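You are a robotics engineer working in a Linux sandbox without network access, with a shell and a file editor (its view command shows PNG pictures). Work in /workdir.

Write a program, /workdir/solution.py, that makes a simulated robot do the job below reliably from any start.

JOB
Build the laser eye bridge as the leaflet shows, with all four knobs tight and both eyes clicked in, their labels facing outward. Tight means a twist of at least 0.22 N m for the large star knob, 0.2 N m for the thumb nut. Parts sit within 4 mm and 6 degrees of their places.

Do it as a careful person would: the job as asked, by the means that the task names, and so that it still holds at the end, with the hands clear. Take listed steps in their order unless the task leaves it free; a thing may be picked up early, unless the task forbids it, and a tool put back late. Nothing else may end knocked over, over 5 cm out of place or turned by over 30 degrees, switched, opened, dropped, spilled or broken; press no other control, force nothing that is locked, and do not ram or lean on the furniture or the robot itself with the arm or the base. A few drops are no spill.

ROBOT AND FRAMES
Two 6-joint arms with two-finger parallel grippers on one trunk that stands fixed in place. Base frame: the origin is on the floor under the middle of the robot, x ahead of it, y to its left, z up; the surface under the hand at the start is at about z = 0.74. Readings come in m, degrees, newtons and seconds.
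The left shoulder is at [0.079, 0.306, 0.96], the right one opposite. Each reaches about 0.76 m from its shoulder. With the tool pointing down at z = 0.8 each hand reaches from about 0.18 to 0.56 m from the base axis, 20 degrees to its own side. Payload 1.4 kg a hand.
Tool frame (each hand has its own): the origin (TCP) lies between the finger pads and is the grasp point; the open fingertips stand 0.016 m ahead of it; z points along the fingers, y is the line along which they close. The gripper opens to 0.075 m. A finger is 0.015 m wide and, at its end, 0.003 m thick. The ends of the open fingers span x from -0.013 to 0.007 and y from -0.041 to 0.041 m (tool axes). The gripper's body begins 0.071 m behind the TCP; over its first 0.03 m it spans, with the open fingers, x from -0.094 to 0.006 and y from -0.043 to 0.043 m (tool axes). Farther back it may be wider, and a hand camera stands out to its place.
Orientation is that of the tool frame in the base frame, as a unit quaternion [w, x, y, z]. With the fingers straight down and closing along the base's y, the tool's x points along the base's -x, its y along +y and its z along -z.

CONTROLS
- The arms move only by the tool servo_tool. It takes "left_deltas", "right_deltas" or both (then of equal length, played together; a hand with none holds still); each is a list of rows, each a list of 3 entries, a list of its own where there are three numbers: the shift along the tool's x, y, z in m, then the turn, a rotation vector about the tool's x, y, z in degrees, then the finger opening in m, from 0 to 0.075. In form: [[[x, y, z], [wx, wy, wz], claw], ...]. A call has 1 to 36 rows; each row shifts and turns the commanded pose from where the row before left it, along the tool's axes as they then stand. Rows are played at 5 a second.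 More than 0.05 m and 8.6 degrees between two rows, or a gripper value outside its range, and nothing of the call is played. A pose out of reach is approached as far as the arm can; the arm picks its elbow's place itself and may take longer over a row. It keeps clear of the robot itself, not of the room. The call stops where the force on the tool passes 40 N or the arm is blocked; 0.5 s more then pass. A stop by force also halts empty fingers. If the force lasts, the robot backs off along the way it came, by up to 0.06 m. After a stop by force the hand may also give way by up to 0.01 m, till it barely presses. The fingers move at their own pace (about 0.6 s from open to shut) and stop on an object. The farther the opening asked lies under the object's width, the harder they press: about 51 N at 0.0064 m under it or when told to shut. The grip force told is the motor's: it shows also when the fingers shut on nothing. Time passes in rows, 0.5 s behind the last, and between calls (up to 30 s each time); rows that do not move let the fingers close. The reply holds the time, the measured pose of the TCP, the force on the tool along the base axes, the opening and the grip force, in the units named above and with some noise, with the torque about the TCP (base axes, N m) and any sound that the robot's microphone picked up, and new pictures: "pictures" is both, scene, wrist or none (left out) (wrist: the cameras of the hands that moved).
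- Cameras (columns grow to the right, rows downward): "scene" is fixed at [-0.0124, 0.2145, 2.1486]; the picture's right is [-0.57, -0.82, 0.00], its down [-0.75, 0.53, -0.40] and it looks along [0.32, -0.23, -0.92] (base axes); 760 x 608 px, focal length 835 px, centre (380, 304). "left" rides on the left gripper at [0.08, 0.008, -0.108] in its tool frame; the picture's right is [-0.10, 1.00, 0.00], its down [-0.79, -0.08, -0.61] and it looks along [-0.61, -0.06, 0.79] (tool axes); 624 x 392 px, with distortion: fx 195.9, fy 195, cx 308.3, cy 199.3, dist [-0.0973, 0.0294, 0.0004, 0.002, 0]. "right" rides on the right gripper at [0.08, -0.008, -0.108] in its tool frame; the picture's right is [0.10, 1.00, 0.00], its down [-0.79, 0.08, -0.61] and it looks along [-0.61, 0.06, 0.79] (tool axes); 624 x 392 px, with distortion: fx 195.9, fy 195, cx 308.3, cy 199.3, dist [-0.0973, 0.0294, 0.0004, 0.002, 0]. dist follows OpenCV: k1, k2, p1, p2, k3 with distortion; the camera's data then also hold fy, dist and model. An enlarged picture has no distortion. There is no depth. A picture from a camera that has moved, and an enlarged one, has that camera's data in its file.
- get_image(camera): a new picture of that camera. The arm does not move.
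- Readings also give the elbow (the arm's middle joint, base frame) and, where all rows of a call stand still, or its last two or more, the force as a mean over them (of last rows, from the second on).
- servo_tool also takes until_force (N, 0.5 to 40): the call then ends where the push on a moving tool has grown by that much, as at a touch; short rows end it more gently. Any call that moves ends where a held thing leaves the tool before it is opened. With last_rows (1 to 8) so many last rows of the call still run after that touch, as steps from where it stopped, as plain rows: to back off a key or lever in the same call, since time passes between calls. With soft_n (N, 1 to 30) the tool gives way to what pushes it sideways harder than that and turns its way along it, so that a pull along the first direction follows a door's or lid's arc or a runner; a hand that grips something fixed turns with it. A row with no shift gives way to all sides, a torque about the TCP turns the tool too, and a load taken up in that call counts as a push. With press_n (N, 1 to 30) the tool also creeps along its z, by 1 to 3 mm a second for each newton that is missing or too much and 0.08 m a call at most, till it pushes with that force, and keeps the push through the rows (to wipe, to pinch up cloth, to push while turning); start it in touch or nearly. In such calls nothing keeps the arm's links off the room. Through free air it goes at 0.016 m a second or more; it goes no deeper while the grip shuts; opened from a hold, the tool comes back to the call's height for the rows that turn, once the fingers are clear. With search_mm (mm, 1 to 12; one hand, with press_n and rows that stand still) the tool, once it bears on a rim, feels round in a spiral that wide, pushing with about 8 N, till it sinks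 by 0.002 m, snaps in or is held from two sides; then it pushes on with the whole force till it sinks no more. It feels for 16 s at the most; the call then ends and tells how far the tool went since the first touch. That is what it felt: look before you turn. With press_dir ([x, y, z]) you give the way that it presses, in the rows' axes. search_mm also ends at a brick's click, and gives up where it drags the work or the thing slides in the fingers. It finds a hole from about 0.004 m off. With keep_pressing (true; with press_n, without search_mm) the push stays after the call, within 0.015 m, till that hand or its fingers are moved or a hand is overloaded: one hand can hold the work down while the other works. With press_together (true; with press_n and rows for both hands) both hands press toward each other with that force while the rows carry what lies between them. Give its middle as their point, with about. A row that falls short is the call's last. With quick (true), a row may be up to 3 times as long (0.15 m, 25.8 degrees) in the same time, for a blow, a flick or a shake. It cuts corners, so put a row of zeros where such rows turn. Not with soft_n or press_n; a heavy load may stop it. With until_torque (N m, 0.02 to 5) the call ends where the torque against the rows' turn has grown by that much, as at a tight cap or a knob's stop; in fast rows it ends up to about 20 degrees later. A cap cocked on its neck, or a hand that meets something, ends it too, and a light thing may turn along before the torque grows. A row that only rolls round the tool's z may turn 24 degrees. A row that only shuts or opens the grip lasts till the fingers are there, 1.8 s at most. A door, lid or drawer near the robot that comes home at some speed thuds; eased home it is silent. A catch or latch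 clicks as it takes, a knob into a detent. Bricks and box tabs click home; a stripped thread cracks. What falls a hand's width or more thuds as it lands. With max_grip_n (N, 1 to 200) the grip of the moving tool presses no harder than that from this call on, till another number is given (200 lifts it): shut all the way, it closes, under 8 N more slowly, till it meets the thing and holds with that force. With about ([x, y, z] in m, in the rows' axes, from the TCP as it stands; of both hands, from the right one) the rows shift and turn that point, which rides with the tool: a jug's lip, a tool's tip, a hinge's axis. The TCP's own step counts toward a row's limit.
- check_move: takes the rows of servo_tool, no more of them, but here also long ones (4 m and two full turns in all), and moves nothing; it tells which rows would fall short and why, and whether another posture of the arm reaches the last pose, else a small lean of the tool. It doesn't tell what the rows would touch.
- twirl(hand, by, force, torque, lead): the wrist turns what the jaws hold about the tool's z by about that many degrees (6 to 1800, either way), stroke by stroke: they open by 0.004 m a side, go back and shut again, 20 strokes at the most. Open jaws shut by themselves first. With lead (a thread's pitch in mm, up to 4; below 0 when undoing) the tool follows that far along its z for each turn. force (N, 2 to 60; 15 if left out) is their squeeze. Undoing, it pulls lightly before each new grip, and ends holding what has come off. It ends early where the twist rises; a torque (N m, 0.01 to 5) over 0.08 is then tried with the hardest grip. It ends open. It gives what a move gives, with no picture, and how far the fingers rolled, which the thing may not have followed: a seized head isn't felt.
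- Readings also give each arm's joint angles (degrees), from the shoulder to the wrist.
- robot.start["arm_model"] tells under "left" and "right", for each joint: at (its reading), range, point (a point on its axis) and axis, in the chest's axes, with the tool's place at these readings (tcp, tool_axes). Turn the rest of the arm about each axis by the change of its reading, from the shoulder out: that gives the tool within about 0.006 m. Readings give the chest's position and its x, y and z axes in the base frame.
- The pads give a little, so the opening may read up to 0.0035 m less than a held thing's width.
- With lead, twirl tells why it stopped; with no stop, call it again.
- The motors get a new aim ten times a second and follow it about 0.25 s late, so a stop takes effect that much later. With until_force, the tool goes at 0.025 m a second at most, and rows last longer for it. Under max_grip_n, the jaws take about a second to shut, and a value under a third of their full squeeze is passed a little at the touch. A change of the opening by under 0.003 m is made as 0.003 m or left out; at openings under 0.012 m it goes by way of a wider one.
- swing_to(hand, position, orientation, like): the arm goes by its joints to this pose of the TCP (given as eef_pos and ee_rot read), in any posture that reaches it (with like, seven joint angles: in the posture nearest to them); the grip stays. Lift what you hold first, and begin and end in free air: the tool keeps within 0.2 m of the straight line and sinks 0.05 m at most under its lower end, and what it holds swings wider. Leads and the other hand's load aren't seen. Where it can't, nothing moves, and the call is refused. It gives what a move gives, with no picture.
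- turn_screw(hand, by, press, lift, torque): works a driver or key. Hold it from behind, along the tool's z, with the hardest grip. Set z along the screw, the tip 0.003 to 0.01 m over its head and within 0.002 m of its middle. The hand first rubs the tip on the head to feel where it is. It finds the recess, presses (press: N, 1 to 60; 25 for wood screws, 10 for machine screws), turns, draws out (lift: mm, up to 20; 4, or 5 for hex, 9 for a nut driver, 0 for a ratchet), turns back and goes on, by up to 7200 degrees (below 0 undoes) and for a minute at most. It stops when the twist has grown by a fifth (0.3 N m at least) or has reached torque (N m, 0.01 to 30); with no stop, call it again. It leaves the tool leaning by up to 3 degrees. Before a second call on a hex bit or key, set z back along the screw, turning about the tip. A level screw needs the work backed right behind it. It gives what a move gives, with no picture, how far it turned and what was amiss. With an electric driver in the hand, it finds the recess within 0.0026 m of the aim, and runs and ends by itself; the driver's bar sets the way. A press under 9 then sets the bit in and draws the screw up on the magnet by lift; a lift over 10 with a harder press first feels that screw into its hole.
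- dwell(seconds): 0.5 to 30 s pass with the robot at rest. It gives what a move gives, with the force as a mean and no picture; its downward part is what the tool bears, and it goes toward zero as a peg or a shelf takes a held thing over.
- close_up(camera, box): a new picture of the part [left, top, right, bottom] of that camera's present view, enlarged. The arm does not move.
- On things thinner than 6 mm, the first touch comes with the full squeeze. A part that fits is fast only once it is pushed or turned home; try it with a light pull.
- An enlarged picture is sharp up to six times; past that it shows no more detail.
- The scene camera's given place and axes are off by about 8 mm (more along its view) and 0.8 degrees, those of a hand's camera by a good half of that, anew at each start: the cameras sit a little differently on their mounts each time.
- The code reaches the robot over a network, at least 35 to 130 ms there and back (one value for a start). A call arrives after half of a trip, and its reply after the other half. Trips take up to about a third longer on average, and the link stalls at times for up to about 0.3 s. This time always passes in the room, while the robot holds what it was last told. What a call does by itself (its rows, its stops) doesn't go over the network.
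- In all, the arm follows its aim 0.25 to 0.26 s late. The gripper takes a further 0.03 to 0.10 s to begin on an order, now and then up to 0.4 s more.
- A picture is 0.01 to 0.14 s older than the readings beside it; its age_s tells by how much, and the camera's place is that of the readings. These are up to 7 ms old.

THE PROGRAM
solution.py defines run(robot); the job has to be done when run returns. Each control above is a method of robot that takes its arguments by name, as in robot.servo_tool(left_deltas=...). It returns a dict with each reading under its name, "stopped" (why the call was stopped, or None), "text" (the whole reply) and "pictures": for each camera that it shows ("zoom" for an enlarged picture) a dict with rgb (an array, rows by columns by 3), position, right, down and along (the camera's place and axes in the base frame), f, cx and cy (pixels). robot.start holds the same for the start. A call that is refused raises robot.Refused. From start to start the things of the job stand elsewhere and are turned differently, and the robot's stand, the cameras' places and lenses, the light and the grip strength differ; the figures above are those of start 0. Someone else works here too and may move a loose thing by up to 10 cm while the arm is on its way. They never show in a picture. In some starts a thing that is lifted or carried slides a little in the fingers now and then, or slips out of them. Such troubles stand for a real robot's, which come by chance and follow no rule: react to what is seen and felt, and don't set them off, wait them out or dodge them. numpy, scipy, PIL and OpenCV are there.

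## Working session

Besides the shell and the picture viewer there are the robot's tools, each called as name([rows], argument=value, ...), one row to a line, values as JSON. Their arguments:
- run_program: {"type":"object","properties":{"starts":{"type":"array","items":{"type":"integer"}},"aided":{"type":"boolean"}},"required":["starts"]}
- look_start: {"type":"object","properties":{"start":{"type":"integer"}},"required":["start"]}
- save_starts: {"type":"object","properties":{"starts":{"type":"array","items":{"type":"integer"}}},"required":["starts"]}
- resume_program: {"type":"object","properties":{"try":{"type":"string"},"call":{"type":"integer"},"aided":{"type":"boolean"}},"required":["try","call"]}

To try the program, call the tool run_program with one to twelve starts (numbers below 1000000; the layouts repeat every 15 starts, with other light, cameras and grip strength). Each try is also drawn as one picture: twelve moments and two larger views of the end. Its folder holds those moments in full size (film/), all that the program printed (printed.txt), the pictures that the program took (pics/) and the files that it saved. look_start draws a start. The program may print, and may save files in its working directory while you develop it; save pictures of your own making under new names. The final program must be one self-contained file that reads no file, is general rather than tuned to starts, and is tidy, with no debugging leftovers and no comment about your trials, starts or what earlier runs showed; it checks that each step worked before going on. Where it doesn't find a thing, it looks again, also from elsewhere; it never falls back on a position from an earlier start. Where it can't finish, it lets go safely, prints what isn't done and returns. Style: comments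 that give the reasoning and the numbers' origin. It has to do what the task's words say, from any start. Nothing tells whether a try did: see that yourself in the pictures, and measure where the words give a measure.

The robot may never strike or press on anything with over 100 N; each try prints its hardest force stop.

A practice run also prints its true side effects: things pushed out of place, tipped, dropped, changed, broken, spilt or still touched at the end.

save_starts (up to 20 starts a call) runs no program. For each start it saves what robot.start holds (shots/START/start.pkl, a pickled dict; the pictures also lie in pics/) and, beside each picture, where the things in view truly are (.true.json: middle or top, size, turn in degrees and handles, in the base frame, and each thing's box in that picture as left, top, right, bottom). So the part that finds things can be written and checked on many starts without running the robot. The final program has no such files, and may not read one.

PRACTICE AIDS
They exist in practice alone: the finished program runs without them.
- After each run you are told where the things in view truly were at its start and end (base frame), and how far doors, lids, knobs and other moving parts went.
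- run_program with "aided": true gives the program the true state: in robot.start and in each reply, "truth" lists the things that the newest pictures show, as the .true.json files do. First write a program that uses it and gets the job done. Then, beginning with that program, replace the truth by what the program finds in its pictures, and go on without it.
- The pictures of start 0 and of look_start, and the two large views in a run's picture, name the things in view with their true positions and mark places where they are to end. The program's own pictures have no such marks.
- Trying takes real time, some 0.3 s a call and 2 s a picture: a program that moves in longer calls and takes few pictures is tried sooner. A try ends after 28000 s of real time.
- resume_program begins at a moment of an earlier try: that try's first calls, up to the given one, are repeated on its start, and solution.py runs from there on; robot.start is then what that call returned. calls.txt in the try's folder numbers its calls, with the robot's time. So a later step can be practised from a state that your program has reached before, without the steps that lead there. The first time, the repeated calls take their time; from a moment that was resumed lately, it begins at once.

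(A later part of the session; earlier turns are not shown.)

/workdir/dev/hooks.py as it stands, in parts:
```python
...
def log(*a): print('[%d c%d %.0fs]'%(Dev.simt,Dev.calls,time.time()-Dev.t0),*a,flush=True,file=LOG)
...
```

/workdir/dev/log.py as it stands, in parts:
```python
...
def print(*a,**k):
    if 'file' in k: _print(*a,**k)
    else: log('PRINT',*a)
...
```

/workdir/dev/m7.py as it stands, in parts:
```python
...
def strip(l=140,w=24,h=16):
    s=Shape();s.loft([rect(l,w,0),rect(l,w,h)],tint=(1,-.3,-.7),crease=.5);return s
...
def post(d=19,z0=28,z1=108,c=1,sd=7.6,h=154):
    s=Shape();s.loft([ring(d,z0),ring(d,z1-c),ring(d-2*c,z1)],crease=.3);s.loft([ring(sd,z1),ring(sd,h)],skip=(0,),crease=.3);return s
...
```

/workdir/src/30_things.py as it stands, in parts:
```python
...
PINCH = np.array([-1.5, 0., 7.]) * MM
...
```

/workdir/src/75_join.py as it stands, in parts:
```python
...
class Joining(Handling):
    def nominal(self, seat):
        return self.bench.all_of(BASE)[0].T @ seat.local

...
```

```bash
cd /workdir; sed -n 278,320p src/30_*.py; cat dev/hooks.py dev/r4.py dev/mk.sh dev/lg.sh dev/mis.sh
```

```text
            [(0, -7.5, 0, PLATE_TOP, 320, 94, False), (0, FRAME_Y, 0, FRAME_TOP, 150, 34, False)]
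            + [(x, 0, 0, SOCKET_TOP, 32, 32, False) for x in (-SOCKET_X, SOCKET_X)]
            + [(x, y, 0, 13, 10, 10, True) for x in (-149, 149) for y in (-44, 29)])
# As an obstacle the leaning board is a stair of boxes.
LEAFLET = Kind("leaflet", "grey", leaflet_shape(),
               [(0, 85 + z / 3, z, z + 15, 424, 170 - z / 1.5, False) for z in range(0, 120, 15)]
               + [(0, 125, 120, 250, 424, 90, False)])
RACK_FLOOR = 6 * MM
RACK_HOLES = [shift(x * MM, 0, RACK_FLOOR) for x in (-30, 30)]
RACK = Kind("rack", "grey", Shape().block(120.5, -30.2, 30.2, 0, 31.3), [(0, 0, 0, 32, 121, 61, False)], turns(2))
# A pinch point 13 mm over the table keeps the fingertips 2 mm off it at any tilt. The strip is
# taken higher, to clear its frame. Grips off a round part's axis are for when it has fallen over.
STRIP = Kind("reflector strip", "orange", Shape().block(140, -12.05, 12.05, 0, 15, crease=0.5, tint=(1, -0.3, -0.7)),
             [(0, 0, 0, 15, 140, 24, False)], turns(2),
             [((x, 0, z), Y, 24, abs(x) / 60 + extra) for x in (-55, -35, -18, 0, 18, 35, 55)
              for z, extra in ((16, 0), (13, 0.2), (2, 0.2))]
             + both_ways([((x, y, 7.5), UP, 15, 0.3) for x in (-50, 0, 50) for y in (-4, 4)]),
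             flips=[0], markings=[PATTERN])
POST = Kind("post", "grey", post_shape(),
            [(0, 0, 0, POST_FOOT, 12, 12, False), (0, 0, POST_FOOT, POST_BODY, 19, 19, True),
             (0, 0, POST_BODY, POST_TOP, 8, 8, True)], turns(4),
            [(88 * UP + off * level_axis(a + 90), level_axis(a), 19, abs(off) / 4)
             for a in range(0, 90, 10) for off in (0, -4, 4)], 2.2, stand=RACK_FLOOR)
SPACER = Kind("spacer", "blue",
              Shape().loft([circle(23, 0), circle(23, SPACER_TOP)], 0.5, tint=(-0.6, -0.4, 1))
              .mark(circle(9, SPACER_TOP), tint=DARK).mark(circle(9, 0)[::-1], -UP, tint=DARK),
              [(0, 0, 0, SPACER_TOP, 23, 23, True)],
              [*turns(36), *turns(36) @ about([0, 0, SPACER_TOP / 2 * MM], turn(0, np.pi))],
              [((0, 0, 13), Y, 23, 0), ((-3, 0, 11), Y, 23, 0.7), ((3, 0, 11), Y, 23, 0.7)])
# The bar often lies across the arm's reach, where only its round studs can be gripped.
BAR = Kind("cross bar", "grey", bar_shape(),
           [(0, 0, 0, BAR_TOP, 290, 18, False)] + [(x, 0, BAR_TOP, BAR_STUD_TOP, 8, 8, True) for x in (-STUD_X, STUD_X)],
           turns(2),
           [((x, 0, 13), Y, 18, abs(x) / 25) for x in (-15, 0, 15)]
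           + both_ways([((0, y, 8), UP, 16, 0.3) for y in (-4, 4)])
           + [((STUD_X, 0, BAR_TOP + 12), level_axis(a), 8, 1 + abs(np.sin(a * DEG))) for a in range(0, 360, 10)], 2.2)
STAR_KNOB = knob_kind("star knob", "grey", 37.9, 2.79, 35.2, DARK)
THUMB_NUT = knob_kind("thumb nut", "red", 26.74, 1.92, 24.2, (1, -1, -0.5))
HANGER = Kind("hanger", "grey", hanger_shape(),
              [(0, POCKET_Y, 0, POCKET_TOP, 47.2, 26.2, False), (0, -11.5, POCKET_TOP, TAB_TOP, 30, 4, False),
               (0, 0, TAB_BOTTOM, TAB_TOP, 30, 27, False), (0, 11.5, 43, TAB_TOP, 30, 4, False)],
              grips=both_ways([((0, -12, 59), X, 30, 0), ((0, -6, 53), X, 30, 0.2), ((0, 0, 54), Y, 27, 0.2)]
                              + [((0, y, z), X, 47.2, 0.4) for y, z in ((POCKET_Y, 14), (-17, 11), (-28, 11))]
# ---- dev hooks ----
import pickle,time,os,sys,traceback
np.set_printoptions(suppress=True,precision=2,linewidth=200)
class Dev: n=0;calls=0;t0=time.time();bench=None;simt=0;save=True
def log(*a): print('[%d c%d %.0fs]'%(Dev.simt,Dev.calls,time.time()-Dev.t0),*a,flush=True,file=LOG)
LOG=open('log.txt','a') if os.path.exists('solution.py') and os.getcwd()!='/workdir' else sys.stdout
def oops(): traceback.print_exc(file=LOG);LOG.flush();sys.stdout.write(traceback.format_exc().splitlines()[-1]+'\n')
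def ps(T): return '(%s | %s)'%(' '.join('%.1f'%v for v in T[:3,3]/MM),' '.join('%.1f'%v for v in Rotation.from_matrix(T[:3,:3]).as_euler('ZYX')/DEG))
def ds(d): return '[%s | %s]'%(' '.join('%.2f'%v for v in d[:3]/MM),' '.join('%.2f'%v for v in d[3:]/DEG))
def snap(view,items,label,others=()):
    Dev.n+=1
    im=view.image.clip(0,255).astype(np.uint8).copy()
    for k,(sh,T) in enumerate(items):
        for p in outline(sh,T,view,others,6).pixels: cv2.circle(im,tuple(np.round(p*16).astype(int).tolist()),14,((255,255,0),(0,255,255),(255,0,255))[k%3],-1,cv2.LINE_AA,4)
    if view.camera!='scene': im=im[::-1,::-1].copy()
    cv2.putText(im,'%d c%d %s'%(Dev.n,Dev.calls,label),(3,14),0,0.5,(255,255,255),1,cv2.LINE_AA)
    cv2.imwrite('d%04d.jpg'%Dev.n,im[:,:,::-1],[1,88]);return Dev.n
class Spy:
    def __init__(s,robot): s.r=robot;s.start=robot.start;s.Refused=robot.Refused
    def __getattr__(s,n):
        f=getattr(s.__dict__['r'],n)
        def g(**k):
            Dev.calls+=1;r=f(**k);Dev.simt=r.get('time_s',Dev.simt)
            if r.get('stopped'): log('STOPPED',n,r['stopped'])
            for l in r.get('text','').split('\n'):
                if 'sound' in l or 'heard' in l: log('SOUND',l)
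            return r
        return g
def wrap(owner,name):
    def deco(g):
        f=getattr(owner,name) if not isinstance(owner,dict) else owner[name]
        h=lambda *a,**k:g(f,*a,**k)
        if isinstance(owner,dict): owner[name]=h
        else: setattr(owner,name,h)
    return deco
NAMES={id(v.shape):v.name for v in list(globals().values()) if isinstance(v,Kind)}
import io,base64,zlib
KINDS={v.name:v for v in list(globals().values()) if isinstance(v,Kind)}
class Pk(pickle.Pickler):
    def persistent_id(s,o):
        if isinstance(o,Kind): return ('k',o.name)
        if isinstance(o,Spy): return ('r',0)
        if isinstance(o,np.ndarray) and o.size>20000: return ('z',o.shape,str(o.dtype))
        if isinstance(o,dict) and 'time_s' in o: return ('n',0)
        if isinstance(o,type) and o.__name__ in globals() and globals()[o.__name__] is o and o.__module__ not in('collections','scipy.spatial._qhull'): return ('c',o.__name__)
class Un(pickle.Unpickler):
    def persistent_load(s,p):
        return {'k':lambda:KINDS[p[1]],'r':lambda:Dev.spy,'s':lambda:KINDS[p[1]].shape,'z':lambda:np.zeros(p[1],p[2]),'n':lambda:None,'c':lambda:globals()[p[1]]}[p[0]]()
def checkpoint(job,label=''):
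    f=io.BytesIO();Pk(f).dump((job.bench,[(s.thing,s.done,s.home) for s in job.seats],Dev.calls,Dev.n,Dev.simt));open('ck%04d.bin'%Dev.calls,'wb').write(zlib.compress(f.getvalue()));log('=== checkpoint',Dev.calls,label)
def restore(robot,b64):
    Dev.spy=Spy(robot);bench,th,Dev.calls,Dev.n,Dev.simt=Un(io.BytesIO(zlib.decompress(base64.b64decode(b64)))).load()
    job=Job.__new__(Job);job.bench=bench;job.survey=Survey(bench);job.hands=[c for c in globals().values() if isinstance(c,type) and issubclass(c,Handling)][-1](bench);job.seats=leaflet_steps()
    for s,t in zip(job.seats,th):
        if isinstance(t,tuple): s.thing,s.done,s.home=(*t,None)[:3];continue
        s.thing=t;s.done=t is not None
        if t is not None and s.kind is not SPACER: t.T[:3,3]=(bench.all_of(BASE)[0].T@s.local)[:3,3]
        elif t is not None: t.T=bench.all_of(BASE)[0].T@s.local
    for t in bench.things: t.__dict__.setdefault('sure',not(t.loose and t.kind.markings))
    bench.__dict__.setdefault('lost',[]);job.fumbles=0
    for a in bench.arms: a.heard='';a.reply=robot.start;a.calibrate(a.true.x)
    return job
STATE=None

import copy as _copy
def dump(n,views,**k):
    V=[]
    for v in views:
        w=_copy.copy(v);w.image=w.mask=w.grains=None;V.append((w,cv2.imencode('.jpg',v.image.astype(np.uint8),[1,97,cv2.IMWRITE_JPEG_SAMPLING_FACTOR,cv2.IMWRITE_JPEG_SAMPLING_FACTOR_444])[1].tobytes(),cv2.imencode('.png',v.mask)[1].tobytes()))
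    class P2(Pk):
        def persistent_id(s,o):
            if isinstance(o,Shape) and id(o) in NAMES: return ('s',NAMES[id(o)])
            return None if isinstance(o,np.ndarray) else Pk.persistent_id(s,o)
    P2(open('f%04d.bin'%n,'wb')).dump(dict(views=V,**k))
def run(robot):
    job=None
    try:
        job=begin(robot);Dev.v=2
        for seat in job.seats[:UPTO]:
            if seat.done: continue
            if seat is job.seats[1]: job.persist(job.bring_forward,12)
            if not job.persist(lambda:job.advance(seat),24): break
    except Exception: oops()
    if job:
        checkpoint(job,'end');sys.stdout.write('done %d\n'%sum(s.done for s in job.seats))
        try: job.persist(job.stand_clear,12)
        except Exception: oops()
#!/bin/bash
# usage: [UPTO=n] mk.sh dev/rX.py [checkpoint file]; builds /workdir/solution.py from src + dev hooks
cd /workdir; cat src/*.py dev/hooks.py dev/log.py "$1" > solution.py; echo "UPTO=${UPTO:-14}" >> solution.py
[ -n "$2" ] && echo "STATE='$(base64 -w0 $2)'" >> solution.py
python -c "import solution"
#!/bin/bash
# lg.sh RUN [level] [from-pattern]
f=$(ls -d /workdir/runs/$1*|head -1)/log.txt
case ${2:-0} in 0) P='fit |grip |  go |line |settle |bear |checkpoint|measure|picked True|^  [A-Z ]';; 1) P='fit |grip |  go |line |settle |^  [A-Z ]';; 2) P='fit |^  [A-Z ]';; *) P='^  [A-Z ]';; esac
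sed -n "/${3:-checkpoint}/,\$p" $f | grep -Ev "$P" | grep -v "EXTRA {.stops" | sed -E 's/^\[([0-9]+) (c[0-9]+) [0-9]+s\] +/\1 \2 /; s/ +/ /g' | cut -c1-170
#!/bin/bash
# mishaps per run
for d in /workdir/runs/$1*; do echo "== ${d##*/} $(tail -1 $d/printed.txt)"; grep -E "PRINT|STOPPED|EXTRA|SIGHT|ASIDE|picked False|scan [a-z]+ [-+]|Error|GiveUp" $d/log.txt | grep -v "torque grew\|raise \|EXTRA {.stops\|picked False" | sed -E 's/^\[([0-9]+) (c[0-9]+) [0-9]+s\] +/\2 /; s/PRINT Step not done, as //; s/; trying again.//; s/; the commanded.*//; s/ +/ /g; s/in hand pinch//' | awk -v from=${2:-75} '{c=substr($1,2)+0; if(c>0&&c<from)next; k=$0; sub(/^c[0-9]+ /,"",k); if(k==p){n++}else{if(p!="")print l (n>1?" x" n:""); l=substr($0,1,150);p=k;n=1}} END{print l (n>1?" x" n:"")}'; done
```

```bash
cd /workdir; dev/lg.sh 035_start38 2 | awk '/14[6-9][0-9]|15[0-5][0-9]/' | head -90 | cut -c1-210
```

```text
1462 c878 settle [-0.84 -1.59 -1.96 | -0.27 0.10 -0.51] -> [0.47 0.34 1.35 | -0.18 -0.64 -0.17] True 3
1462 c880 measure: part-home [-3.10 -0.16 13.83 | 0.49 1.12 0.56] depth 12.5 seat-nominal [-0.75 -0.57 0.23 | 0.01 0.00 0.15]
1464 c881 settle [2.26 0.48 2.68 | -0.16 -1.32 -0.56] -> [0.30 0.50 -0.88 | -0.72 -0.12 -0.02] True 1
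1464 c883 measure: part-home [-0.73 -1.16 18.14 | 1.16 -0.44 -0.01] depth 12.5 seat-nominal [0.02 0.68 -0.02 | 0.02 0.00 0.19]
1466 c884 settle [-0.12 1.48 -1.63 | -0.83 0.24 0.01] -> [-0.08 0.34 -1.08 | -0.31 0.02 -0.56] True 1
1466 c886 measure: part-home [-0.65 0.42 17.66 | 0.86 -0.30 0.49] depth 12.5 seat-nominal [0.00 0.40 0.12 | 0.01 0.00 0.13]
1468 c887 line False err [1.40 0.57 0.40 | 0.08 0.02 -0.12] F [-2.8, -2.9, 0.7] sag [-0.08 -0.08 -0.03 -0.51 0.22 -0.12]
1471 c890 measure: part-home [-0.49 -0.19 3.10 | 0.10 0.79 0.59] depth 12.5 seat-nominal [-0.74 -0.87 -0.05 | -0.00 0.00 0.01]
1473 c891 line False err [-0.83 -0.36 -1.64 | -0.19 0.15 -0.15] F [-1.1, -3.3, 1.7] sag [-0.08 -0.08 -0.03 -0.51 0.22 -0.12]
1475 c893 grip 49.6 -> 49.3 0.1 moved [0.52 0.80 1.10 | 0.14 -0.26 0.03]
1478 c895 grip 58.1 -> 58.3 0.0 moved [-0.19 0.16 0.14 | 0.01 -0.00 0.02]
1478 c897 gauge hanger -0.5 [0.47 0.38 -0.39 | -0.16 -2.45 0.57]
1482 c898 line err [-0.78 -0.60 0.23 | -0.07 0.13 -0.01] F [0.2, -0.5, -1.8] sag [-0.08 -0.13 0.02 -0.43 0.22 -0.02]
1482 c898 === checkpoint 898 thumb nut
1482 c899 scan scene
1482 c899 PICK thumb nut [520.69 429.76 755.77] left cost 1.1 tilt 35 open 42 pinch [ 0. 0. 21.]
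1491 c900 go right [-52. 5. 96. 69. -1. -7.] err [ 0.12 -0.31 -0.3 -0.32 0.41 0.15] 9s
1492 c901 grip 42.2 -> 42.5 0.1 moved [0.13 -0.05 -0.00 | 0.02 0.01 -0.02]
1496 c902 go left [ 12. 36. 104. 6. -16. -21.] err [ 0.23 0.23 -0.72 0.98 0.44 0.12] 14s
1498 c904 line err [-0.30 -0.36 1.14 | -0.17 -0.04 -0.10] F [-0.1, 0.6, 2.1] sag [-0.23 -0.39 0.55 -0.55 -0.04 -0.3 ]
1500 c906 line err [0.95 0.04 1.57 | 0.04 -0.03 0.05] F [0.6, -0.1, 1.4] sag [-0.26 -0.41 0.46 -0.44 -0.06 -0.31]
1501 c907 settle [0.95 0.04 1.57 | 0.04 -0.03 0.05] -> [-1.57 -1.03 0.28 | -0.48 0.58 -0.09] True 1
1502 c909 grip 0.0 -> 23.4 52.0 moved [-0.38 0.12 -0.27 | 0.04 0.07 0.04]
1504 c910 line err [1.83 0.38 4.26 | 0.06 -0.26 -0.01] F [0.7, 0.6, -3.3] sag [-0.3 -0.52 0.23 0.06 -0.12 -0.31]
1504 c911 picked True moved [0.83 -0.78 0.09 | 0.59 -0.48 -0.14] in hand pinch [ 2.17 -0.02 20.9 ]
1504 c911 === checkpoint 911 thumb nut held
1510 c912 go left [-31. 26. 78. 39. -7. -8.] err [ 0.26 -0.54 0.91 0.37 0.26 -0.31] 6s
1512 c914 line err [-0.69 -0.87 -2.10 | 0.13 -0.14 -0.18] F [-0.3, 1.2, 1.5] sag [-0.32 -0.36 0.19 -0.57 -0.34 -0.22]
1512 c916 measure: part-home [-7.72 1.08 21.27 | -0.01 0.22 0.39] depth 9.0 seat-nominal [0.57 -0.57 -0.25 | 0.01 -0.00 -0.29]
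1515 c917 line err [0.34 -1.35 0.37 | 0.08 -0.13 -0.44] F [-1.7, -0.2, 1.0] sag [-0.36 -0.32 0.13 -0.57 -0.32 -0.06]
1518 c920 settle [0.39 -1.35 0.37 | 0.08 -0.13 -0.44] -> [0.32 0.26 0.98 | 0.84 -0.23 -1.24] True 3
1518 c922 measure: part-home [-0.22 -1.08 12.10 | -1.05 -0.28 1.29] depth 9.0 seat-nominal [0.63 -0.16 -0.35 | 0.01 0.00 -0.26]
1520 c923 settle [0.55 0.85 0.90 | 0.81 -0.13 -1.29] -> [-0.00 0.25 0.68 | 0.33 0.17 -0.44] True 1
1520 c925 measure: part-home [0.28 -0.22 12.54 | -0.51 -0.52 0.48] depth 9.0 seat-nominal [0.51 -0.78 -0.62 | 0.01 0.00 -0.43]
1525 c927 bear 2.5 err [-3.66 2.63 0.35 | 0.22 0.86 0.05] F [-6.0, 3.6, 2.1] tw 0.0 w 23.4 
1527 c928 bear 2.5 err [2.83 -2.09 0.53 | -0.09 -0.66 -0.09] F [4.9, -3.0, 2.9] tw 0.03 w 23.4 
1530 c929 bear 2.5 err [-3.88 1.66 0.24 | 0.28 1.02 -0.16] F [-7.3, 4.1, 1.6] tw 0.02 w 23.4 
1532 c930 bear 2.5 err [3.06 -0.88 0.53 | -0.01 -0.60 -0.30] F [5.0, -3.7, 2.5] tw 0.02 w 23.4 
1534 c931 bear 2.5 err [-1.23 0.38 0.21 | 0.14 -0.14 -0.32] F [-4.2, 1.9, 1.7] tw 0.03 w 23.4 
1534 c931 slide travel [3.85 4.04 4.32 1.52] 
1534 c931 feel [-1.18 0.43 0.21 | 0.14 -0.14 -0.32]
1536 c932 bear 2.5 err [-0.05 4.97 0.15 | 0.11 0.14 0.75] F [-3.8, 4.0, 1.8] tw -0.07 w 23.4 
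1538 c933 bear 2.5 err [-0.87 -5.28 -0.02 | 0.01 -0.33 -0.58] F [4.5, -5.3, 3.0] tw 0.1 w 23.4 
1540 c934 bear 2.5 err [-0.37 -0.04 -0.10 | 0.02 -0.01 -0.14] F [-3.5, 2.5, 1.0] tw -0.07 w 23.4 
1540 c934 slide travel [1.74 0.82] 
1540 c936 measure: part-home [-0.75 0.17 8.45 | -0.13 -0.40 -0.22] depth 9.0 seat-nominal [-0.63 -0.53 -1.02 | 0.01 0.00 -0.34]
1545 c937 bear 2.5 err [1.42 0.79 -0.01 | -0.05 0.15 0.38] F [-4.8, 1.1, 0.6] tw 0.08 w 23.4 
1547 c939 grip 26.9 -> 26.6 0.1 moved [0.04 -0.02 -0.09 | -0.00 -0.01 -0.02]
1549 c941 grip 35.4 -> 35.6 0.0 moved [-2.03 0.57 -0.12 | 0.16 0.45 -0.03]
1549 c943 gauge thumb nut 7.9 [-0.28 0.12 7.45 | -0.72 -0.13 -70.05]
1553 c944 line err [0.35 0.22 0.20 | 0.13 0.03 0.04] F [-5.7, 1.8, -2.5] sag [-0.36 -0.26 -0.26 0.22 -0.45 -0.22]
1553 c944 === checkpoint 944 thumb nut
1553 c944 SCREW thumb nut left tilt 40 stroke 60
1558 c946 grip 36.2 -> 35.6 0.1 moved [0.00 0.00 0.00 | 0.00 0.00 0.00]
1558 c946 go left [-34. 27. 79. 37. -21. -26.] err [ 0.29 0.23 -0.17 0.05 0.43 0.31] 6s
1558 c948 gauge thumb nut 9.0 [-0.66 -0.26 8.21 | 0.30 -0.24 -69.82]
2528 c1460 bear 22.0 err [-1.25 -8.16 -11.31 | -2.33 1.12 -0.85] F [-2.4, -0.2, 20.5] tw -0.04 w 0.0 
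2530 c1461 bear 25.0 err [-2.24 -10.95 -16.98 | -3.15 1.53 -1.20] F [-2.8, -1.5, 21.0] tw -0.04 w 0.0 
2531 c1462 bear 28.0 err [-90.75 -92.45 -153.29 | -23.46 24.85 -2.77] F [0.3, 1.3, -1.3] tw 0.03 w 0.0 
2532 c1463 bear 31.0 err [-97.48 -99.38 -153.13 | -25.14 26.59 -3.07] F [4.6, 3.9, 2.7] tw 0.01 w 0.0 
2533 c1464 bear 34.0 err [-99.71 -101.68 -153.63 | -25.96 26.97 -2.99] F [3.6, 3.3, 4.8] tw 0.02 w 0.0 
2536 c1465 bear 34.0 err [2.65 2.66 1.20 | 0.61 -0.51 0.18] F [-1.1, -0.6, 1.8] tw -0.01 w 0.0 
2546 c1467 line False err [2.01 1.47 6.19 | 0.34 -1.02 -0.19] F [-0.9, -0.7, -0.3] sag [ 0.48 -0.99 -0. 0.21 1.19 -0.22]
2546 c1469 gauge laser eye 2.4 [1.72 -0.90 1.99 | 0.35 0.11 -0.18]
2550 c1470 line err [0.67 0.37 4.24 | 0.26 -0.19 -0.06] F [0.7, 0.5, -1.9] sag [ 0.48 -1.07 -0.25 0.34 1.19 -0.11]
2550 c1470 PRINT Step not done, as the laser eye has not clicked in; trying again.
2551 c1471 === checkpoint 1471 laser eye
2551 c1471 PRESS
2553 c1472 go right [ 36. 24. 96. 5. -13. -8.] err [-0.15 0.26 -0.38 0.1 0.18 0.13] 2s
2555 c1473 line err [0.08 -1.85 -0.93 | 0.11 0.16 -0.16] F [-1.3, -0.9, 1.6] sag [ 0.46 -1.18 0.1 0.24 1.01 -0.18]
2555 c1475 gauge laser eye 2.6 [-0.78 1.67 2.30 | 0.31 0.19 0.09]
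2558 c1476 settle [-0.45 -0.53 -5.49 | 0.02 0.13 -0.10] -> [0.14 -0.00 0.65 | 0.42 -0.29 -0.17] True 1
2560 c1477 line False err [-1.38 -0.94 -2.49 | -0.18 0.35 0.02] F [0.3, 0.1, 1.8] sag [ 0.46 -1.18 -0.03 0.41 1.01 -0.16]
2561 c1478 bear 4.0 err [0.39 -1.08 -1.07 | -0.25 0.05 -0.27] F [1.0, 0.6, 3.5] tw 0.03 w 0.0 
2562 c1479 bear 7.0 err [0.34 -1.93 -1.93 | -0.57 0.04 -0.29] F [0.4, 0.7, 6.4] tw 0.01 w 0.0 
2563 c1480 bear 10.0 err [0.86 -3.30 -3.49 | -0.91 -0.10 -0.76] F [0.6, 0.2, 10.0] tw 0.04 w 0.0 
2565 c1481 bear 13.0 err [1.37 -6.02 -5.79 | -1.60 0.05 -1.15] F [-2.2, -0.5, 11.5] tw 0.03 w 0.0 
2566 c1482 bear 16.0 err [1.72 -7.51 -7.21 | -1.87 0.13 -1.16] F [-3.3, -0.4, 13.8] tw -0.06 w 0.0 
2567 c1483 bear 19.0 err [1.03 -8.62 -9.32 | -1.98 0.07 -1.20] F [-0.1, -0.3, 17.6] tw 0.0 w 0.0 
2568 c1484 bear 22.0 err [0.02 -9.95 -11.37 | -2.48 0.44 -1.11] F [-2.4, 0.8, 20.3] tw -0.04 w 0.0 
2570 c1485 bear 25.0 err [-0.90 -14.14 -17.17 | -3.29 1.21 -1.44] F [-2.8, -0.5, 21.8] tw 0.04 w 0.0 
2571 c1486 STOPPED servo_tool stopped in row 3 (right hand): the force on the tool passed its limit at 79 N (the readings are from after the stop); the commanded pose is 
2572 c1487 bear 28.0 err [-89.61 -92.97 -151.39 | -23.03 23.94 -2.84] F [-1.8, -2.5, -0.3] tw 0.0 w 0.0 stopped in row 3 (right hand): the force on the tool passed its li
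2574 c1488 bear 28.0 err [1.27 -0.09 2.86 | -0.49 -0.91 -0.04] F [3.6, 2.0, -2.8] tw 0.01 w 0.0 
2584 c1490 line False err [1.84 -0.78 -7.58 | 0.19 0.60 0.01] F [-1.1, -0.3, -0.6] sag [ 0.46 -1.18 -0.03 0.41 1.01 -0.16]
2584 c1492 gauge laser eye 3.0 [0.03 0.31 2.41 | 0.98 -0.28 -0.12]
2587 c1493 line err [1.51 1.57 -5.29 | 0.08 0.46 0.32] F [0.3, -0.3, -2.5] sag [ 0.3 -0.9 -0.19 0.31 0.74 -0.16]
2587 c1493 PRINT Step not done, as the laser eye has not clicked in; trying again.
2589 c1494 === checkpoint 1494 laser eye
2589 c1494 PRESS
```

```bash
cd /workdir
cp -r src src_ctx10
cat > dev/seg.sh <<'E'
#!/bin/bash
# seg.sh RUN_startS level from to
/workdir/dev/lg.sh $1 $2 | awk -v a=$3 -v b=$4 '{c=substr($2,2)+0; if(c>=a&&c<=b){$1="";print}}' | sed -E 's/ seat-nominal.*//' | cut -c1-${5:-150}
E
chmod +x dev/seg.sh; dev/seg.sh 035_start49 2 520 562; grep -h "SOUND" -B1 runs/035*/log.txt | grep -B1 snap | grep bear | sed -E 's/.*(bear [0-9.]+).*(F \[[^]]*\]).*/\1 \2/'
```

```text
 c520 measure: part-home [-7.86 -1.59 20.96 | 0.28 0.28 -0.03] depth 9.0
 c521 line err [0.21 -0.43 -0.08 | -0.15 -0.03 -0.15] F [-3.5, -1.2, -0.1] sag [-0. 0.14 0.03 -0.09 -0.11 -0.2 ]
 c521 settle [0.23 -0.51 -0.09 | -0.15 -0.03 -0.15] -> [0.23 -0.51 -0.09 | -0.15 -0.03 -0.15] True 0
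 c523 measure: part-home [0.02 1.10 12.75 | 0.28 -0.39 0.28] depth 9.0
 c524 settle [0.41 -0.94 0.25 | -0.11 -0.08 -0.28] -> [-0.29 -0.46 0.14 | 0.11 0.19 -0.86] True 1
 c526 measure: part-home [0.51 0.64 12.70 | 0.04 -0.61 0.87] depth 9.0
 c528 bear 2.5 err [-3.18 -3.30 0.57 | -0.73 0.52 -0.14] F [-4.1, -2.8, 1.7] tw 0.05 w 33.5
 c529 bear 2.5 err [2.95 3.02 0.63 | 0.03 -0.70 0.28] F [4.8, 2.9, 2.4] tw -0.03 w 33.5
 c530 bear 2.5 err [-2.15 -4.04 0.49 | -0.50 0.22 -0.17] F [-3.8, -3.4, 1.9] tw 0.02 w 33.5
 c531 bear 2.5 err [2.17 3.60 0.70 | 0.06 -0.66 0.50] F [5.1, 1.9, 2.0] tw -0.01 w 33.5
 c532 bear 2.5 err [-0.29 -0.74 0.54 | 0.08 -0.45 0.00] F [-4.5, -2.0, 1.5] tw 0.01 w 33.5
 c532 slide travel [2.58 2.97 3.12 1.15]
 c532 feel [-0.09 -0.70 0.58 | 0.08 -0.45 0.00]
 c533 bear 2.5 err [-0.67 2.07 -0.78 | 0.09 0.20 0.11] F [2.5, 1.2, 1.8] tw -0.04 w 33.5
 c534 bear 2.5 err [-0.90 -4.76 -1.35 | -0.74 0.50 -0.13] F [-3.7, -2.9, 2.0] tw 0.0 w 33.5
 c535 bear 2.5 err [-1.34 0.10 -1.39 | -0.44 0.36 0.01] F [4.4, 1.4, 2.6] tw -0.07 w 33.5
 c535 slide travel [4.84 1.07]
 c536 line False err [1.16 0.25 4.62 | 0.43 -0.23 -0.15] F [-1.8, 0.3, -3.5] sag [-0. 0.14 0.03 -0.09 -0.11 -0.31]
 c538 measure: part-home [-1.09 -0.58 10.53 | -0.66 0.18 1.22] depth 9.0
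 c539 settle [1.51 0.75 2.48 | 0.83 -0.65 -1.22] -> [0.28 0.09 1.08 | 0.64 -0.43 -1.02] True 1
 c541 measure: part-home [-0.22 0.49 11.84 | -0.43 -0.00 0.91] depth 9.0
 c543 bear 2.5 err [-3.51 -2.87 0.55 | -0.37 0.43 0.06] F [-4.8, -3.6, 1.5] tw 0.02 w 33.5
 c544 bear 2.5 err [2.63 3.40 0.60 | 0.10 -0.60 0.55] F [4.4, 2.9, 2.2] tw -0.08 w 33.5
 c545 bear 2.5 err [-2.84 -2.65 0.66 | -0.40 0.50 -0.17] F [-4.6, -2.9, 2.0] tw 0.03 w 33.5
 c546 bear 2.5 err [1.58 4.16 0.71 | 0.17 -0.65 0.56] F [5.1, 1.9, 2.6] tw -0.06 w 33.5
 c547 bear 2.5 err [-1.52 -0.19 0.41 | 0.03 0.04 0.05] F [-3.9, -1.4, 2.3] tw 0.03 w 33.5
 c547 slide travel [2.75 3.46 3.62 0.71]
 c547 feel [-1.54 -0.17 0.41 | 0.03 0.04 0.05]
 c548 bear 2.5 err [0.10 4.50 0.32 | 0.26 0.04 0.56] F [4.7, 1.6, 2.4] tw -0.03 w 33.5
 c549 bear 2.5 err [-0.07 -3.78 0.20 | -0.55 -0.07 -0.07] F [-4.6, -2.4, 1.2] tw 0.05 w 33.5
 c550 bear 2.5 err [-1.21 1.96 0.27 | -0.41 0.24 0.42] F [3.3, 1.1, 2.5] tw -0.03 w 33.5
 c550 slide travel [3.33 1.31]
 c552 measure: part-home [-2.47 3.51 9.99 | -0.90 0.62 1.49] depth 9.0
 c553 bear 2.5 err [1.68 2.13 0.26 | 0.29 -0.18 0.35] F [-3.4, -2.1, 1.6] tw 0.06 w 33.5
 c555 SOUND heard: thud
 c555 EXTRA {'heard': 'thud'}
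 c555 grip 37.0 -> 37.5 0.1 moved [-0.33 0.16 -0.00 | 0.00 0.07 0.02]
 c557 grip 45.5 -> 45.6 0.1 moved [-0.81 0.03 -0.30 | 0.03 0.22 0.06]
 c559 gauge star knob None [-0.76 7.89 8.60 | -0.06 1.10 -68.10]
 c560 line err [0.49 -0.03 1.26 | 0.05 -0.30 -0.17] F [-4.1, -3.8, -2.6] sag [-0. -0.09 0.19 -0.19 0.02 -0.18]
 c562 grip 75.0 -> 75.1 0.1 moved [0.03 -0.72 1.28 | -0.06 -0.38 -0.09]
 c562 go right [27. 34. 56. 69. 36. 52.] err [ 0.09 0.29 -1.04 0.84 -0.3 0.18] 4s
bear 25.0 F [-1.6, -0.6, 21.6]
bear 16.0 F [-0.2, 0.0, 14.4]
bear 19.0 F [-1.9, 0.8, 15.9]
bear 22.0 F [-2.0, -0.2, 17.8]
bear 22.0 F [0.1, 0.5, 19.8]
bear 19.0 F [-1.1, -0.4, 16.0]
bear 25.0 F [-1.5, -0.2, 21.3]
bear 16.0 F [-1.1, -0.2, 12.3]
bear 22.0 F [-1.4, -0.4, 18.1]
```

```bash
cd /workdir; cat dev/log.py | cut -c1-220; cat dev/at.py | head -30
```

```text
Dev.v=1
@wrap(globals(),'steady_fit')
def _(f,shape,T,views,sigma,**k):
    r=f(shape,T,views,sigma,**k)
    if Dev.v>1:
        n=[snap(v,[(shape,r.T)],'%s %.2f'%(NAMES.get(id(shape),'seat'),r.quality),k.get('others',())) for v in views]
        dump(n[0],views,shape=shape,T=T,sigma=sigma,k=k,r=r.T)
        log('    fit',NAMES.get(id(shape),'seat'),'q %.2f n %d'%(r.quality,r.support),ds(difference(r.T,T)),'pic',n[0])
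    return r
@wrap(Arm,'settle')
def _(f,self,goal,tol,point=np.eye(4),**k):
    c=Dev.calls;e=difference(goal,self.tool@point);r=f(self,goal,tol,point,**k);log('   settle',ds(e),'->',ds(difference(goal,self.tool@point)),r,Dev.calls-c);return r
@wrap(Arm,'line')
def _(f,self,T,*a,**k):
    r=f(self,T,*a,**k);log('   line',k.get('free',''),'err',ds(difference(T,self.tool)),'F',self.reply[self.name+'_contact_force'],'sag',self.sag/DEG);return r
@wrap(Arm,'grip')
def _(f,self,o,**k):
    T=self.tool;f(self,o,**k)
    if Dev.v>1: log('   grip %.1f -> %.1f'%(o/MM,self.width/MM),self.reply[self.name+'_finger_force'],'moved',ds(difference(self.tool,T)))
@wrap(Bench,'go')
def _(f,self,arm,goal,*a,**k):
    t=Dev.simt;f(self,arm,goal,*a,**k)
    if Dev.v>1: log('  go',arm.name,(goal/DEG).round(),'err',(arm.links-goal)/DEG,'%.0fs'%(Dev.simt-t))
@wrap(Handling,'pick')
def _(f,self,th,c):
    log('PICK',th.kind.name,th.middle/MM,c.arm.name,'cost %.1f tilt %.0f open %.0f'%(c.cost,np.arccos(-c.tool[2,2])/DEG,c.opening/MM),'pinch',place(inverse(th.T)@c.tool,PINCH)/MM);T=th.T
    r=f(self,th,c);log('  picked',r,'moved',ds(difference(th.T,T)),'in hand pinch',place(inverse(c.arm.in_hand),PINCH)/MM if r else '');return r
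@wrap(Handling,'put_down')
def _(f,self,arm,T):
    th=arm.held;log('PUT',th.kind.name,ps(T));f(self,arm,T);log('  put',th in self.bench.things,ds(difference(th.T,T)))
@wrap(Joining,'measure')
def _(f,self,arm,seat,copy):
    h=f(self,arm,seat,copy);m=frame(p=seat.marks.mean(0));log('  measure: part-home',ds(difference(arm.tool@arm.in_hand@m,h@m)),'depth %.1f'%(seat.depth/MM),'seat-nominal',ds(difference(h@m,self.bench.all_of(BASE)[0].T@s
@wrap(Joining,'gauge')
def _(f,self,arm,seat):
    r=f(self,arm,seat);log('  gauge',seat.kind.name,r and '%.1f'%(r/MM),ds(difference(seat.thing.T,seat.home)));return r
@wrap(Handling,'sight')
def _(f,self,cam,th,*a):
    T=th.T;r=f(self,cam,th,*a);d=difference(th.T,T)
    if not r or length(d[:3])>6*MM or length(d[3:])>6*DEG: log('  SIGHT',th.kind.name,bool(r),ds(d),'pic',snap(r,[(th.kind.shape,th.T)],'sight') if r else 0)
    return r
@wrap(Handling,'set_aside')
def _(f,self,arm):
    log('ASIDE',arm.held.kind.name);f(self,arm)
@wrap(Fastening,'press_home')
def _(f,self,seat):
    log('PRESS');f(self,seat)
@wrap(Joining,'feel')
def _(f,self,arm,seat,home):
    T=arm.tool;r=f(self,arm,seat,home);log('  feel',ds(difference(arm.tool@arm.in_hand,T@arm.in_hand)));return r
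@wrap(Joining,'slide')
def _(f,self,arm,start,stops):
    r=f(self,arm,start,stops);log('  slide travel',length(np.diff(r,axis=0))/MM,truth(arm) if len(stops)==3 else '');return r
@wrap(Handling,'votes')
def _(f,self,th,T,view):
    r=f(self,th,T,view)
    if th.kind.markings:
        n=snap(view,[(th.kind.shape,T)],'votes %s'%r);c=[]
        for pose in T@th.kind.flips:
            for m in th.kind.markings:
                P=place(pose,m.points);ok=(view.shows(P)&(unit(view.T[:3,3]-P)@pose[:3,:3]@m.normal>.3)).all(0)
                if ok.mean()>.3: a,b=np.log(view.sample(view.project(P[:,ok])[0]).mean(1)+5);c.append('%.2f/%.2f'%((a-b)@m.tint,m.least))
        log('  votes',th.kind.name,r,*c,'pic',n)
    return r
@wrap(Survey,'scan')
def _(f,self,cam,*a,**k):
    old=list(self.bench.things);f(self,cam,*a,**k);new=self.bench.things
    log('  scan',cam.name,*['-%s %s'%(t.kind.name,(t.middle/MM).round()) for t in old if t not in new],*['+%s %s up%s'%(t.kind.name,(t.middle/MM).round(),t.T[2,:3].round(1)) for t in new if t not in old])
@wrap(Arm,'bear_down')
def _(f,self,tools,force,*a,**k):
    r=f(self,tools,force,*a,**k);log('   bear %.1f'%np.max(force),'err',ds(difference(self.tool,tools[-1])),'F',self.reply[self.name+'_contact_force'],'tw',self.twist,'w %.1f'%(self.width/MM),r or '');return r
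@wrap(Fastening,'wrench')
def _(f,self,th):
    r=f(self,th);log('SCREW',th.kind.name,r[0].name,'tilt %.0f stroke %.0f'%(np.arccos(-r[1][2,2])/DEG,r[2]/DEG));return r
def truth(arm):
    if 'truth' not in Dev.spy.start or not arm.held: return ''
    r=Dev.spy.get_image(camera=arm.name);c=place(arm.tool@arm.in_hand,arm.held.kind.middle)
    t=min(r.get('truth',[]),key=lambda t:length(np.array(t.get('centre',[0,0,0]))-c),default=None)
    return t and 'TRUE %s %s yaw %s tilt %s'%(t['name'],t['centre'],t.get('yaw'),t.get('tilt'))
@wrap(Job,'advance')
def _(f,self,seat):
    checkpoint(self,seat.kind.name+(' held' if self.holder() else ''));return f(self,seat)
_print=print
def print(*a,**k):
    if 'file' in k: _print(*a,**k)
    else: log('PRINT',*a)
def begin(robot):
    if STATE: return restore(robot,STATE)
    Dev.spy=Spy(robot);job=Job(Dev.spy);job.get_ready()
    for t in sorted(job.bench.things,key=lambda t:t.kind.name): log(t.kind.name,t.middle/MM,ps(t.T))
    return job
@wrap(Arm,'take')
def _(f,self,reply,*a):
    f(self,reply,*a)
    extra=[k for k in reply if not k.startswith(('left','right','chest','stop')) and k not in('time_s','stopped','text','pictures','truth')]
    if extra: log('  EXTRA',{k:str(reply[k])[:150] for k in extra})
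# at.py RUN:call[:k] ... -> v.png of the debug pictures logged at these calls
import sys,re,glob,cv2,numpy as np
I=[]
for a in sys.argv[1:]:
    run,c,*k=a.split(':');d=glob.glob('/workdir/runs/%s*'%run.replace('_','_start'))[0];k=[int(x) for x in k]+[0,0]
    L=[l for l in open(d+'/log.txt') if ' c%s '%c in l[:16] and ' pic ' in l];l=L[k[0]];print(a,re.sub(r'^\[.*?\] +','',l).strip())
    I.append(cv2.resize(cv2.imread('%s/d%04d.jpg'%(d,int(l.split()[-1])+k[1])),(624,392)))
c=3 if len(I)>4 else 2
while len(I)%c: I.append(0*I[0])
im=np.vstack([np.hstack(I[i:i+c]) for i in range(0,len(I),c)])
cv2.imwrite('/workdir/v.png',cv2.resize(im,None,fx=.8,fy=.8,interpolation=cv2.INTER_AREA))
```

```bash
cd /workdir; cat > dev/t33.py <<'E'
import re,glob,sys,numpy as np
for d in sorted(sum([glob.glob('runs/%s*'%a) for a in sys.argv[1:]],[])):
    L=[l for l in open(d+'/log.txt')];name=''
    for i,l in enumerate(L):
        if 'checkpoint' in l: name=l.split('checkpoint')[1].split(None,1)[-1][:4]
        m=re.search(r'slide travel \[([^\]]*)\]',l)
        if m and len(m[1].split())==2:
            B=[x for x in L[max(0,i-14):i] if ' bear ' in x][-8:]
            z=[float(re.search(r'err \[\S+ \S+ (\S+)',x)[1]) for x in B]
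            tr=[x for x in L[i-8:i] if 'slide travel' in x][-1];tr=np.array(re.search(r'\[([^\]]*)\] *$',tr.strip())[1].split(),float)
            F=[eval(re.search(r'F (\[.*?\])',x)[1])[1] for x in B[-3:-1]]
            pre=[x for x in L[:i] if 'measure:' in x][-1];pre=re.search(r'part-home \[(\S+ \S+)',pre)[1]
            nx=next((x for x in L[i+1:] if 'measure:' in x or ' line ' in x or 'PRINT' in x),'');post=re.search(r'part-home \[(\S+ \S+ \S+)',nx)
            g=next((x for x in L[i+1:] if 'gauge' in x or 'feel' in x),'');g=re.search(r'gauge \w+ \w+ (\S+)',g)
            print(d[-2:],name,'pre',pre,'feel %.1f'%tr[:3].mean(),'tr',m[1].split()[0],'dF %.0f'%abs(F[0]-F[1]),'dz %.1f %.1f'%(z[4],z[7]),'post',post and post[1],'g',g and g[1])
E
python dev/t33.py 035 034
```

```text
30 star pre -0.13 0.13 feel 6.2 tr 3.24 dF 4 dz -1.9 -0.1 post 1.22 0.88 7.49 g 7.3
30 star pre -0.27 0.07 feel 5.9 tr 2.67 dF 8 dz -2.7 0.0 post -1.27 2.04 7.71 g 6.8
30 thum pre -0.04 0.06 feel 3.3 tr 0.91 dF 6 dz -0.2 -0.1 post -1.34 -1.62 9.36 g 8.4
30 thum pre -0.03 -0.05 feel 5.0 tr 1.95 dF 11 dz -1.8 0.1 post -2.41 -0.11 8.50 g 8.8
32 star pre -0.19 -0.75 feel 2.8 tr 3.66 dF 13 dz -0.6 0.2 post 0.06 0.51 7.21 g 7.1
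32 star pre 0.67 -0.02 feel 5.0 tr 3.19 dF 3 dz -1.6 -0.1 post -0.58 0.66 8.31 g 6.6
33 star pre 0.72 0.58 feel 9.9 tr 3.22 dF 8 dz -2.3 0.4 post -1.21 -1.14 7.93 g 7.5
33 star pre 1.13 -0.38 feel 3.6 tr 2.92 dF 6 dz -0.1 -0.3 post 0.27 -0.11 7.94 g 7.6
33 thum pre 0.80 -0.67 feel 4.3 tr 1.7 dF 8 dz -0.1 0.1 post 2.99 -1.18 10.34 g None
33 thum pre 0.69 -0.56 feel 4.2 tr 1.16 dF 9 dz -0.2 0.0 post 3.38 -1.36 10.19 g None
33 thum pre 0.81 -0.53 feel 5.2 tr 1.63 dF 7 dz 0.0 -0.1 post 2.54 -0.40 10.32 g None
33 thum pre 0.86 -0.61 feel 4.0 tr 1.53 dF 11 dz -0.9 -0.1 post -1.54 1.81 8.63 g 8.6
33 thum pre 1.24 1.70 feel 3.4 tr 1.14 dF 10 dz 0.4 0.4 post -1.34 0.60 8.84 g 8.7
34 star pre 0.56 -0.02 feel 4.8 tr 3.21 dF 5 dz -1.4 -0.2 post -1.36 -1.00 8.48 g 7.7
35 star pre -0.31 -0.77 feel 5.5 tr 2.99 dF 8 dz -2.0 0.2 post -0.99 1.18 7.75 g 7.2
35 star pre 0.14 0.12 feel 3.2 tr 2.17 dF 4 dz 0.5 0.1 post 0.05 -0.75 10.02 g None
35 star pre 0.76 -0.02 feel 3.5 tr 3.35 dF 4 dz -0.8 -0.1 post -0.33 0.97 8.54 g 7.6
35 thum pre -0.31 -0.07 feel 3.1 tr 1.55 dF 10 dz -0.1 -0.1 post -1.53 0.32 8.89 g 8.2
35 thum pre 0.26 -0.55 feel 3.2 tr 1.75 dF 6 dz 0.0 -0.3 post -1.81 -0.84 9.17 g 8.1
36 star pre 0.63 0.18 feel 4.3 tr 5.66 dF 3 dz 0.4 -0.1 post None g None
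36 star pre 0.76 -0.09 feel 4.5 tr 3.74 dF 4 dz -1.0 -0.2 post -1.83 -0.30 8.21 g 7.3
36 star pre 0.78 -0.56 feel 4.2 tr 2.91 dF 7 dz 0.1 -0.8 post -1.11 0.54 7.68 g 6.8
36 thum pre 0.10 -0.10 feel 2.2 tr 1.2 dF 7 dz 0.2 -0.1 post -1.22 -0.96 8.88 g 8.6
36 thum pre 0.16 -0.08 feel 4.5 tr 1.16 dF 10 dz -1.3 0.2 post -2.05 -0.16 8.84 g 8.8
38 star pre 0.20 0.38 feel 4.9 tr 2.92 dF 8 dz -1.8 0.1 post -1.06 -0.13 7.86 g 6.7
38 star pre 0.52 -0.74 feel 5.0 tr 3.17 dF 4 dz -1.9 0.2 post -0.65 0.08 9.05 g 7.4
38 thum pre 0.28 -0.22 feel 4.1 tr 1.74 dF 9 dz 0.2 -0.1 post -0.75 0.17 8.45 g 7.9
38 thum pre 0.28 -0.39 feel 3.5 tr 2.03 dF 6 dz 0.0 0.3 post -2.30 0.53 8.73 g None
39 star pre 0.34 -0.12 feel 5.3 tr 4.32 dF 9 dz -2.0 -0.0 post -0.89 0.91 7.86 g 7.5
41 star pre 0.47 0.60 feel 4.2 tr 3.08 dF 6 dz -1.1 -0.2 post -1.63 0.25 8.33 g 7.9
41 star pre 0.39 0.08 feel 6.4 tr 3.37 dF 8 dz -2.4 -0.1 post -3.19 1.39 8.37 g 6.9
41 thum pre 1.09 0.18 feel 2.4 tr 0.9 dF 7 dz -0.0 -0.2 post -1.03 -0.79 8.90 g 8.5
41 thum pre 0.98 0.34 feel 5.1 tr 2.17 dF 9 dz 0.4 0.2 post 0.70 0.26 10.49 g None
41 thum pre -0.10 -0.13 feel 3.1 tr 1.32 dF 10 dz -0.4 0.1 post -1.49 0.89 8.84 g 7.8
43 star pre 0.42 0.23 feel 3.4 tr 2.98 dF 5 dz 0.1 -0.2 post 1.99 1.72 10.24 g None
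43 star pre 1.00 0.22 feel 4.0 tr 2.69 dF 6 dz -0.2 0.0 post 1.11 0.88 10.11 g None
43 star pre -0.05 0.62 feel 4.5 tr 3.22 dF 6 dz -1.3 -0.4 post -0.90 -0.75 8.69 g 8.1
43 star pre 0.60 -0.87 feel 6.7 tr 2.99 dF 5 dz -2.4 0.1 post -0.66 0.31 7.50 g 6.8
43 thum pre 0.31 0.37 feel 1.9 tr 1.49 dF 8 dz 0.1 -0.2 post -0.85 -0.84 8.82 g 8.5
43 thum pre 0.65 0.08 feel 4.5 tr 1.25 dF 10 dz -0.9 0.5 post -2.26 0.77 9.00 g 8.1
44 star pre 0.95 -0.34 feel 3.8 tr 4.25 dF 4 dz -0.9 0.0 post -0.84 -0.34 8.63 g 7.5
44 star pre 0.57 -0.42 feel 4.0 tr 2.76 dF 7 dz 0.3 0.1 post -1.13 1.02 8.00 g 7.5
44 thum pre 0.74 0.25 feel 2.5 tr 2. dF 5 dz 0.1 0.1 post -0.22 2.44 10.79 g None
44 thum pre 0.58 -0.01 feel 2.6 tr 1.25 dF 8 dz 0.4 0.2 post -1.42 -1.57 9.22 g 8.7
44 thum pre -3.31 0.04 feel 2.9 tr 1.15 dF 14 dz 0.3 0.7 post None g None
45 star pre 0.77 0.08 feel 7.5 tr 4.08 dF 4 dz -2.1 -0.1 post -0.47 -0.04 8.48 g 7.8
45 star pre 0.93 -0.13 feel 6.3 tr 3.6 dF 7 dz -2.5 -0.1 post -1.14 1.13 7.72 g 7.7
45 thum pre 0.47 0.44 feel 2.8 tr 1.46 dF 8 dz -0.1 -0.3 post -1.15 -1.10 9.12 g 7.6
45 thum pre 0.25 0.01 feel 6.6 tr 3.3 dF 8 dz -0.5 -0.3 post -0.18 2.26 10.73 g None
45 thum pre 0.95 -0.59 feel 6.4 tr 5.03 dF 10 dz -0.5 -1.3 post None g None
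45 thum pre 0.71 -0.31 feel 5.0 tr 1.63 dF 10 dz -1.2 0.1 post -3.14 1.19 9.00 g 8.6
46 star pre 0.33 -0.14 feel 3.9 tr 4.18 dF 6 dz 0.1 0.2 post -0.55 -0.51 8.57 g 8.0
46 star pre 0.86 0.14 feel 2.6 tr 3.23 dF 7 dz 0.6 -1.5 post -0.44 0.58 8.49 g 6.1
46 thum pre -0.27 -0.39 feel 2.6 tr 1.33 dF 12 dz -0.7 0.4 post -0.30 0.27 8.12 g 7.8
46 thum pre -0.40 0.13 feel 2.6 tr 1.52 dF 9 dz -0.5 0.1 post -1.73 0.55 9.18 g 8.2
49 star pre 0.51 0.64 feel 2.9 tr 4.84 dF 4 dz 0.5 -1.4 post None g None
49 star pre -0.22 0.49 feel 3.3 tr 3.33 dF 4 dz 0.4 0.3 post -2.47 3.51 9.99 g None
49 star pre 0.48 0.10 feel 3.6 tr 3.1 dF 5 dz -0.1 0.8 post -1.31 -0.31 8.41 g 8.1
```

```bash
cd /workdir; cat > dev/t34.py <<'E'
import re,glob,sys,numpy as np,collections
np.set_printoptions(precision=2,suppress=True)
R=collections.defaultdict(list)
v=lambda l:np.array(re.search(r'\[(\S+ \S+ \S+) \|',l[8:])[1].split(),float)
for d in sorted(sum([glob.glob('runs/%s*'%a) for a in sys.argv[1:]],[])):
    L=[l for l in open(d+'/log.txt')]
    for i,l in enumerate(L):
        m=re.search(r'gauge ([a-z ]+) (-?[\d.]+) \[',l)
        if m:
            s=[x for x in L[i-12:i] if 'fit seat' in x][-1];arm=[x for x in L[:i] if ' go ' in x][-1].split()[4]
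            R[m[1],arm,float(m[2])>4].append(v(l)-v(s))
for k in sorted(R): print(k,len(R[k]),np.median(R[k],0),np.std(R[k],0))
E
python dev/t34.py 035
```

```text
('cross bar', 'left', False) 1 [ 0.6  -0.5  -0.31] [0. 0. 0.]
('cross bar', 'right', False) 7 [ 0.3   0.56 -0.3 ] [0.77 0.79 0.12]
('hanger', 'left', False) 2 [0.49 0.81 0.2 ] [0.04 0.02 0.21]
('hanger', 'right', False) 10 [ 0.17 -0.15  0.37] [0.27 0.33 0.76]
('laser eye', 'left', False) 5 [-0.16 -0.05  2.59] [0.14 0.19 0.29]
('laser eye', 'left', True) 1 [-0.06  0.39  5.36] [0. 0. 0.]
('laser eye', 'right', False) 27 [ 0.02 -0.15  2.5 ] [0.16 0.2  0.56]
('laser eye', 'right', True) 17 [-0.17 -0.26  5.5 ] [0.18 0.21 0.15]
('post', 'left', False) 18 [-0.21  0.08 -0.26] [0.16 0.17 0.21]
('reflector strip', 'left', False) 3 [ 0.4  -0.34  0.74] [0.1  0.3  0.12]
('reflector strip', 'right', False) 7 [0.31 0.03 0.73] [0.26 0.17 0.24]
('spacer', 'left', False) 12 [ 0.62 -0.32 -0.08] [0.73 0.62 0.19]
('spacer', 'right', False) 4 [ 0.75  0.3  -0.03] [0.38 0.37 0.43]
('star knob', 'left', False) 6 [-0.55  1.57  0.38] [0.55 0.86 0.17]
('star knob', 'left', True) 13 [0.33 0.01 7.45] [0.44 0.76 0.46]
('star knob', 'right', False) 8 [-1.27  0.26  0.66] [0.97 0.53 0.35]
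('star knob', 'right', True) 15 [0.16 0.04 7.32] [0.53 0.45 0.52]
('thumb nut', 'left', False) 4 [-1.34 -0.2   0.83] [0.44 0.18 0.29]
('thumb nut', 'left', True) 11 [-0.03 -0.17  8.12] [0.66 0.6  0.39]
('thumb nut', 'right', False) 7 [-1.    0.14  0.58] [0.71 0.78 0.37]
('thumb nut', 'right', True) 10 [-0.07  0.14  8.3 ] [0.55 1.15 0.46]
```

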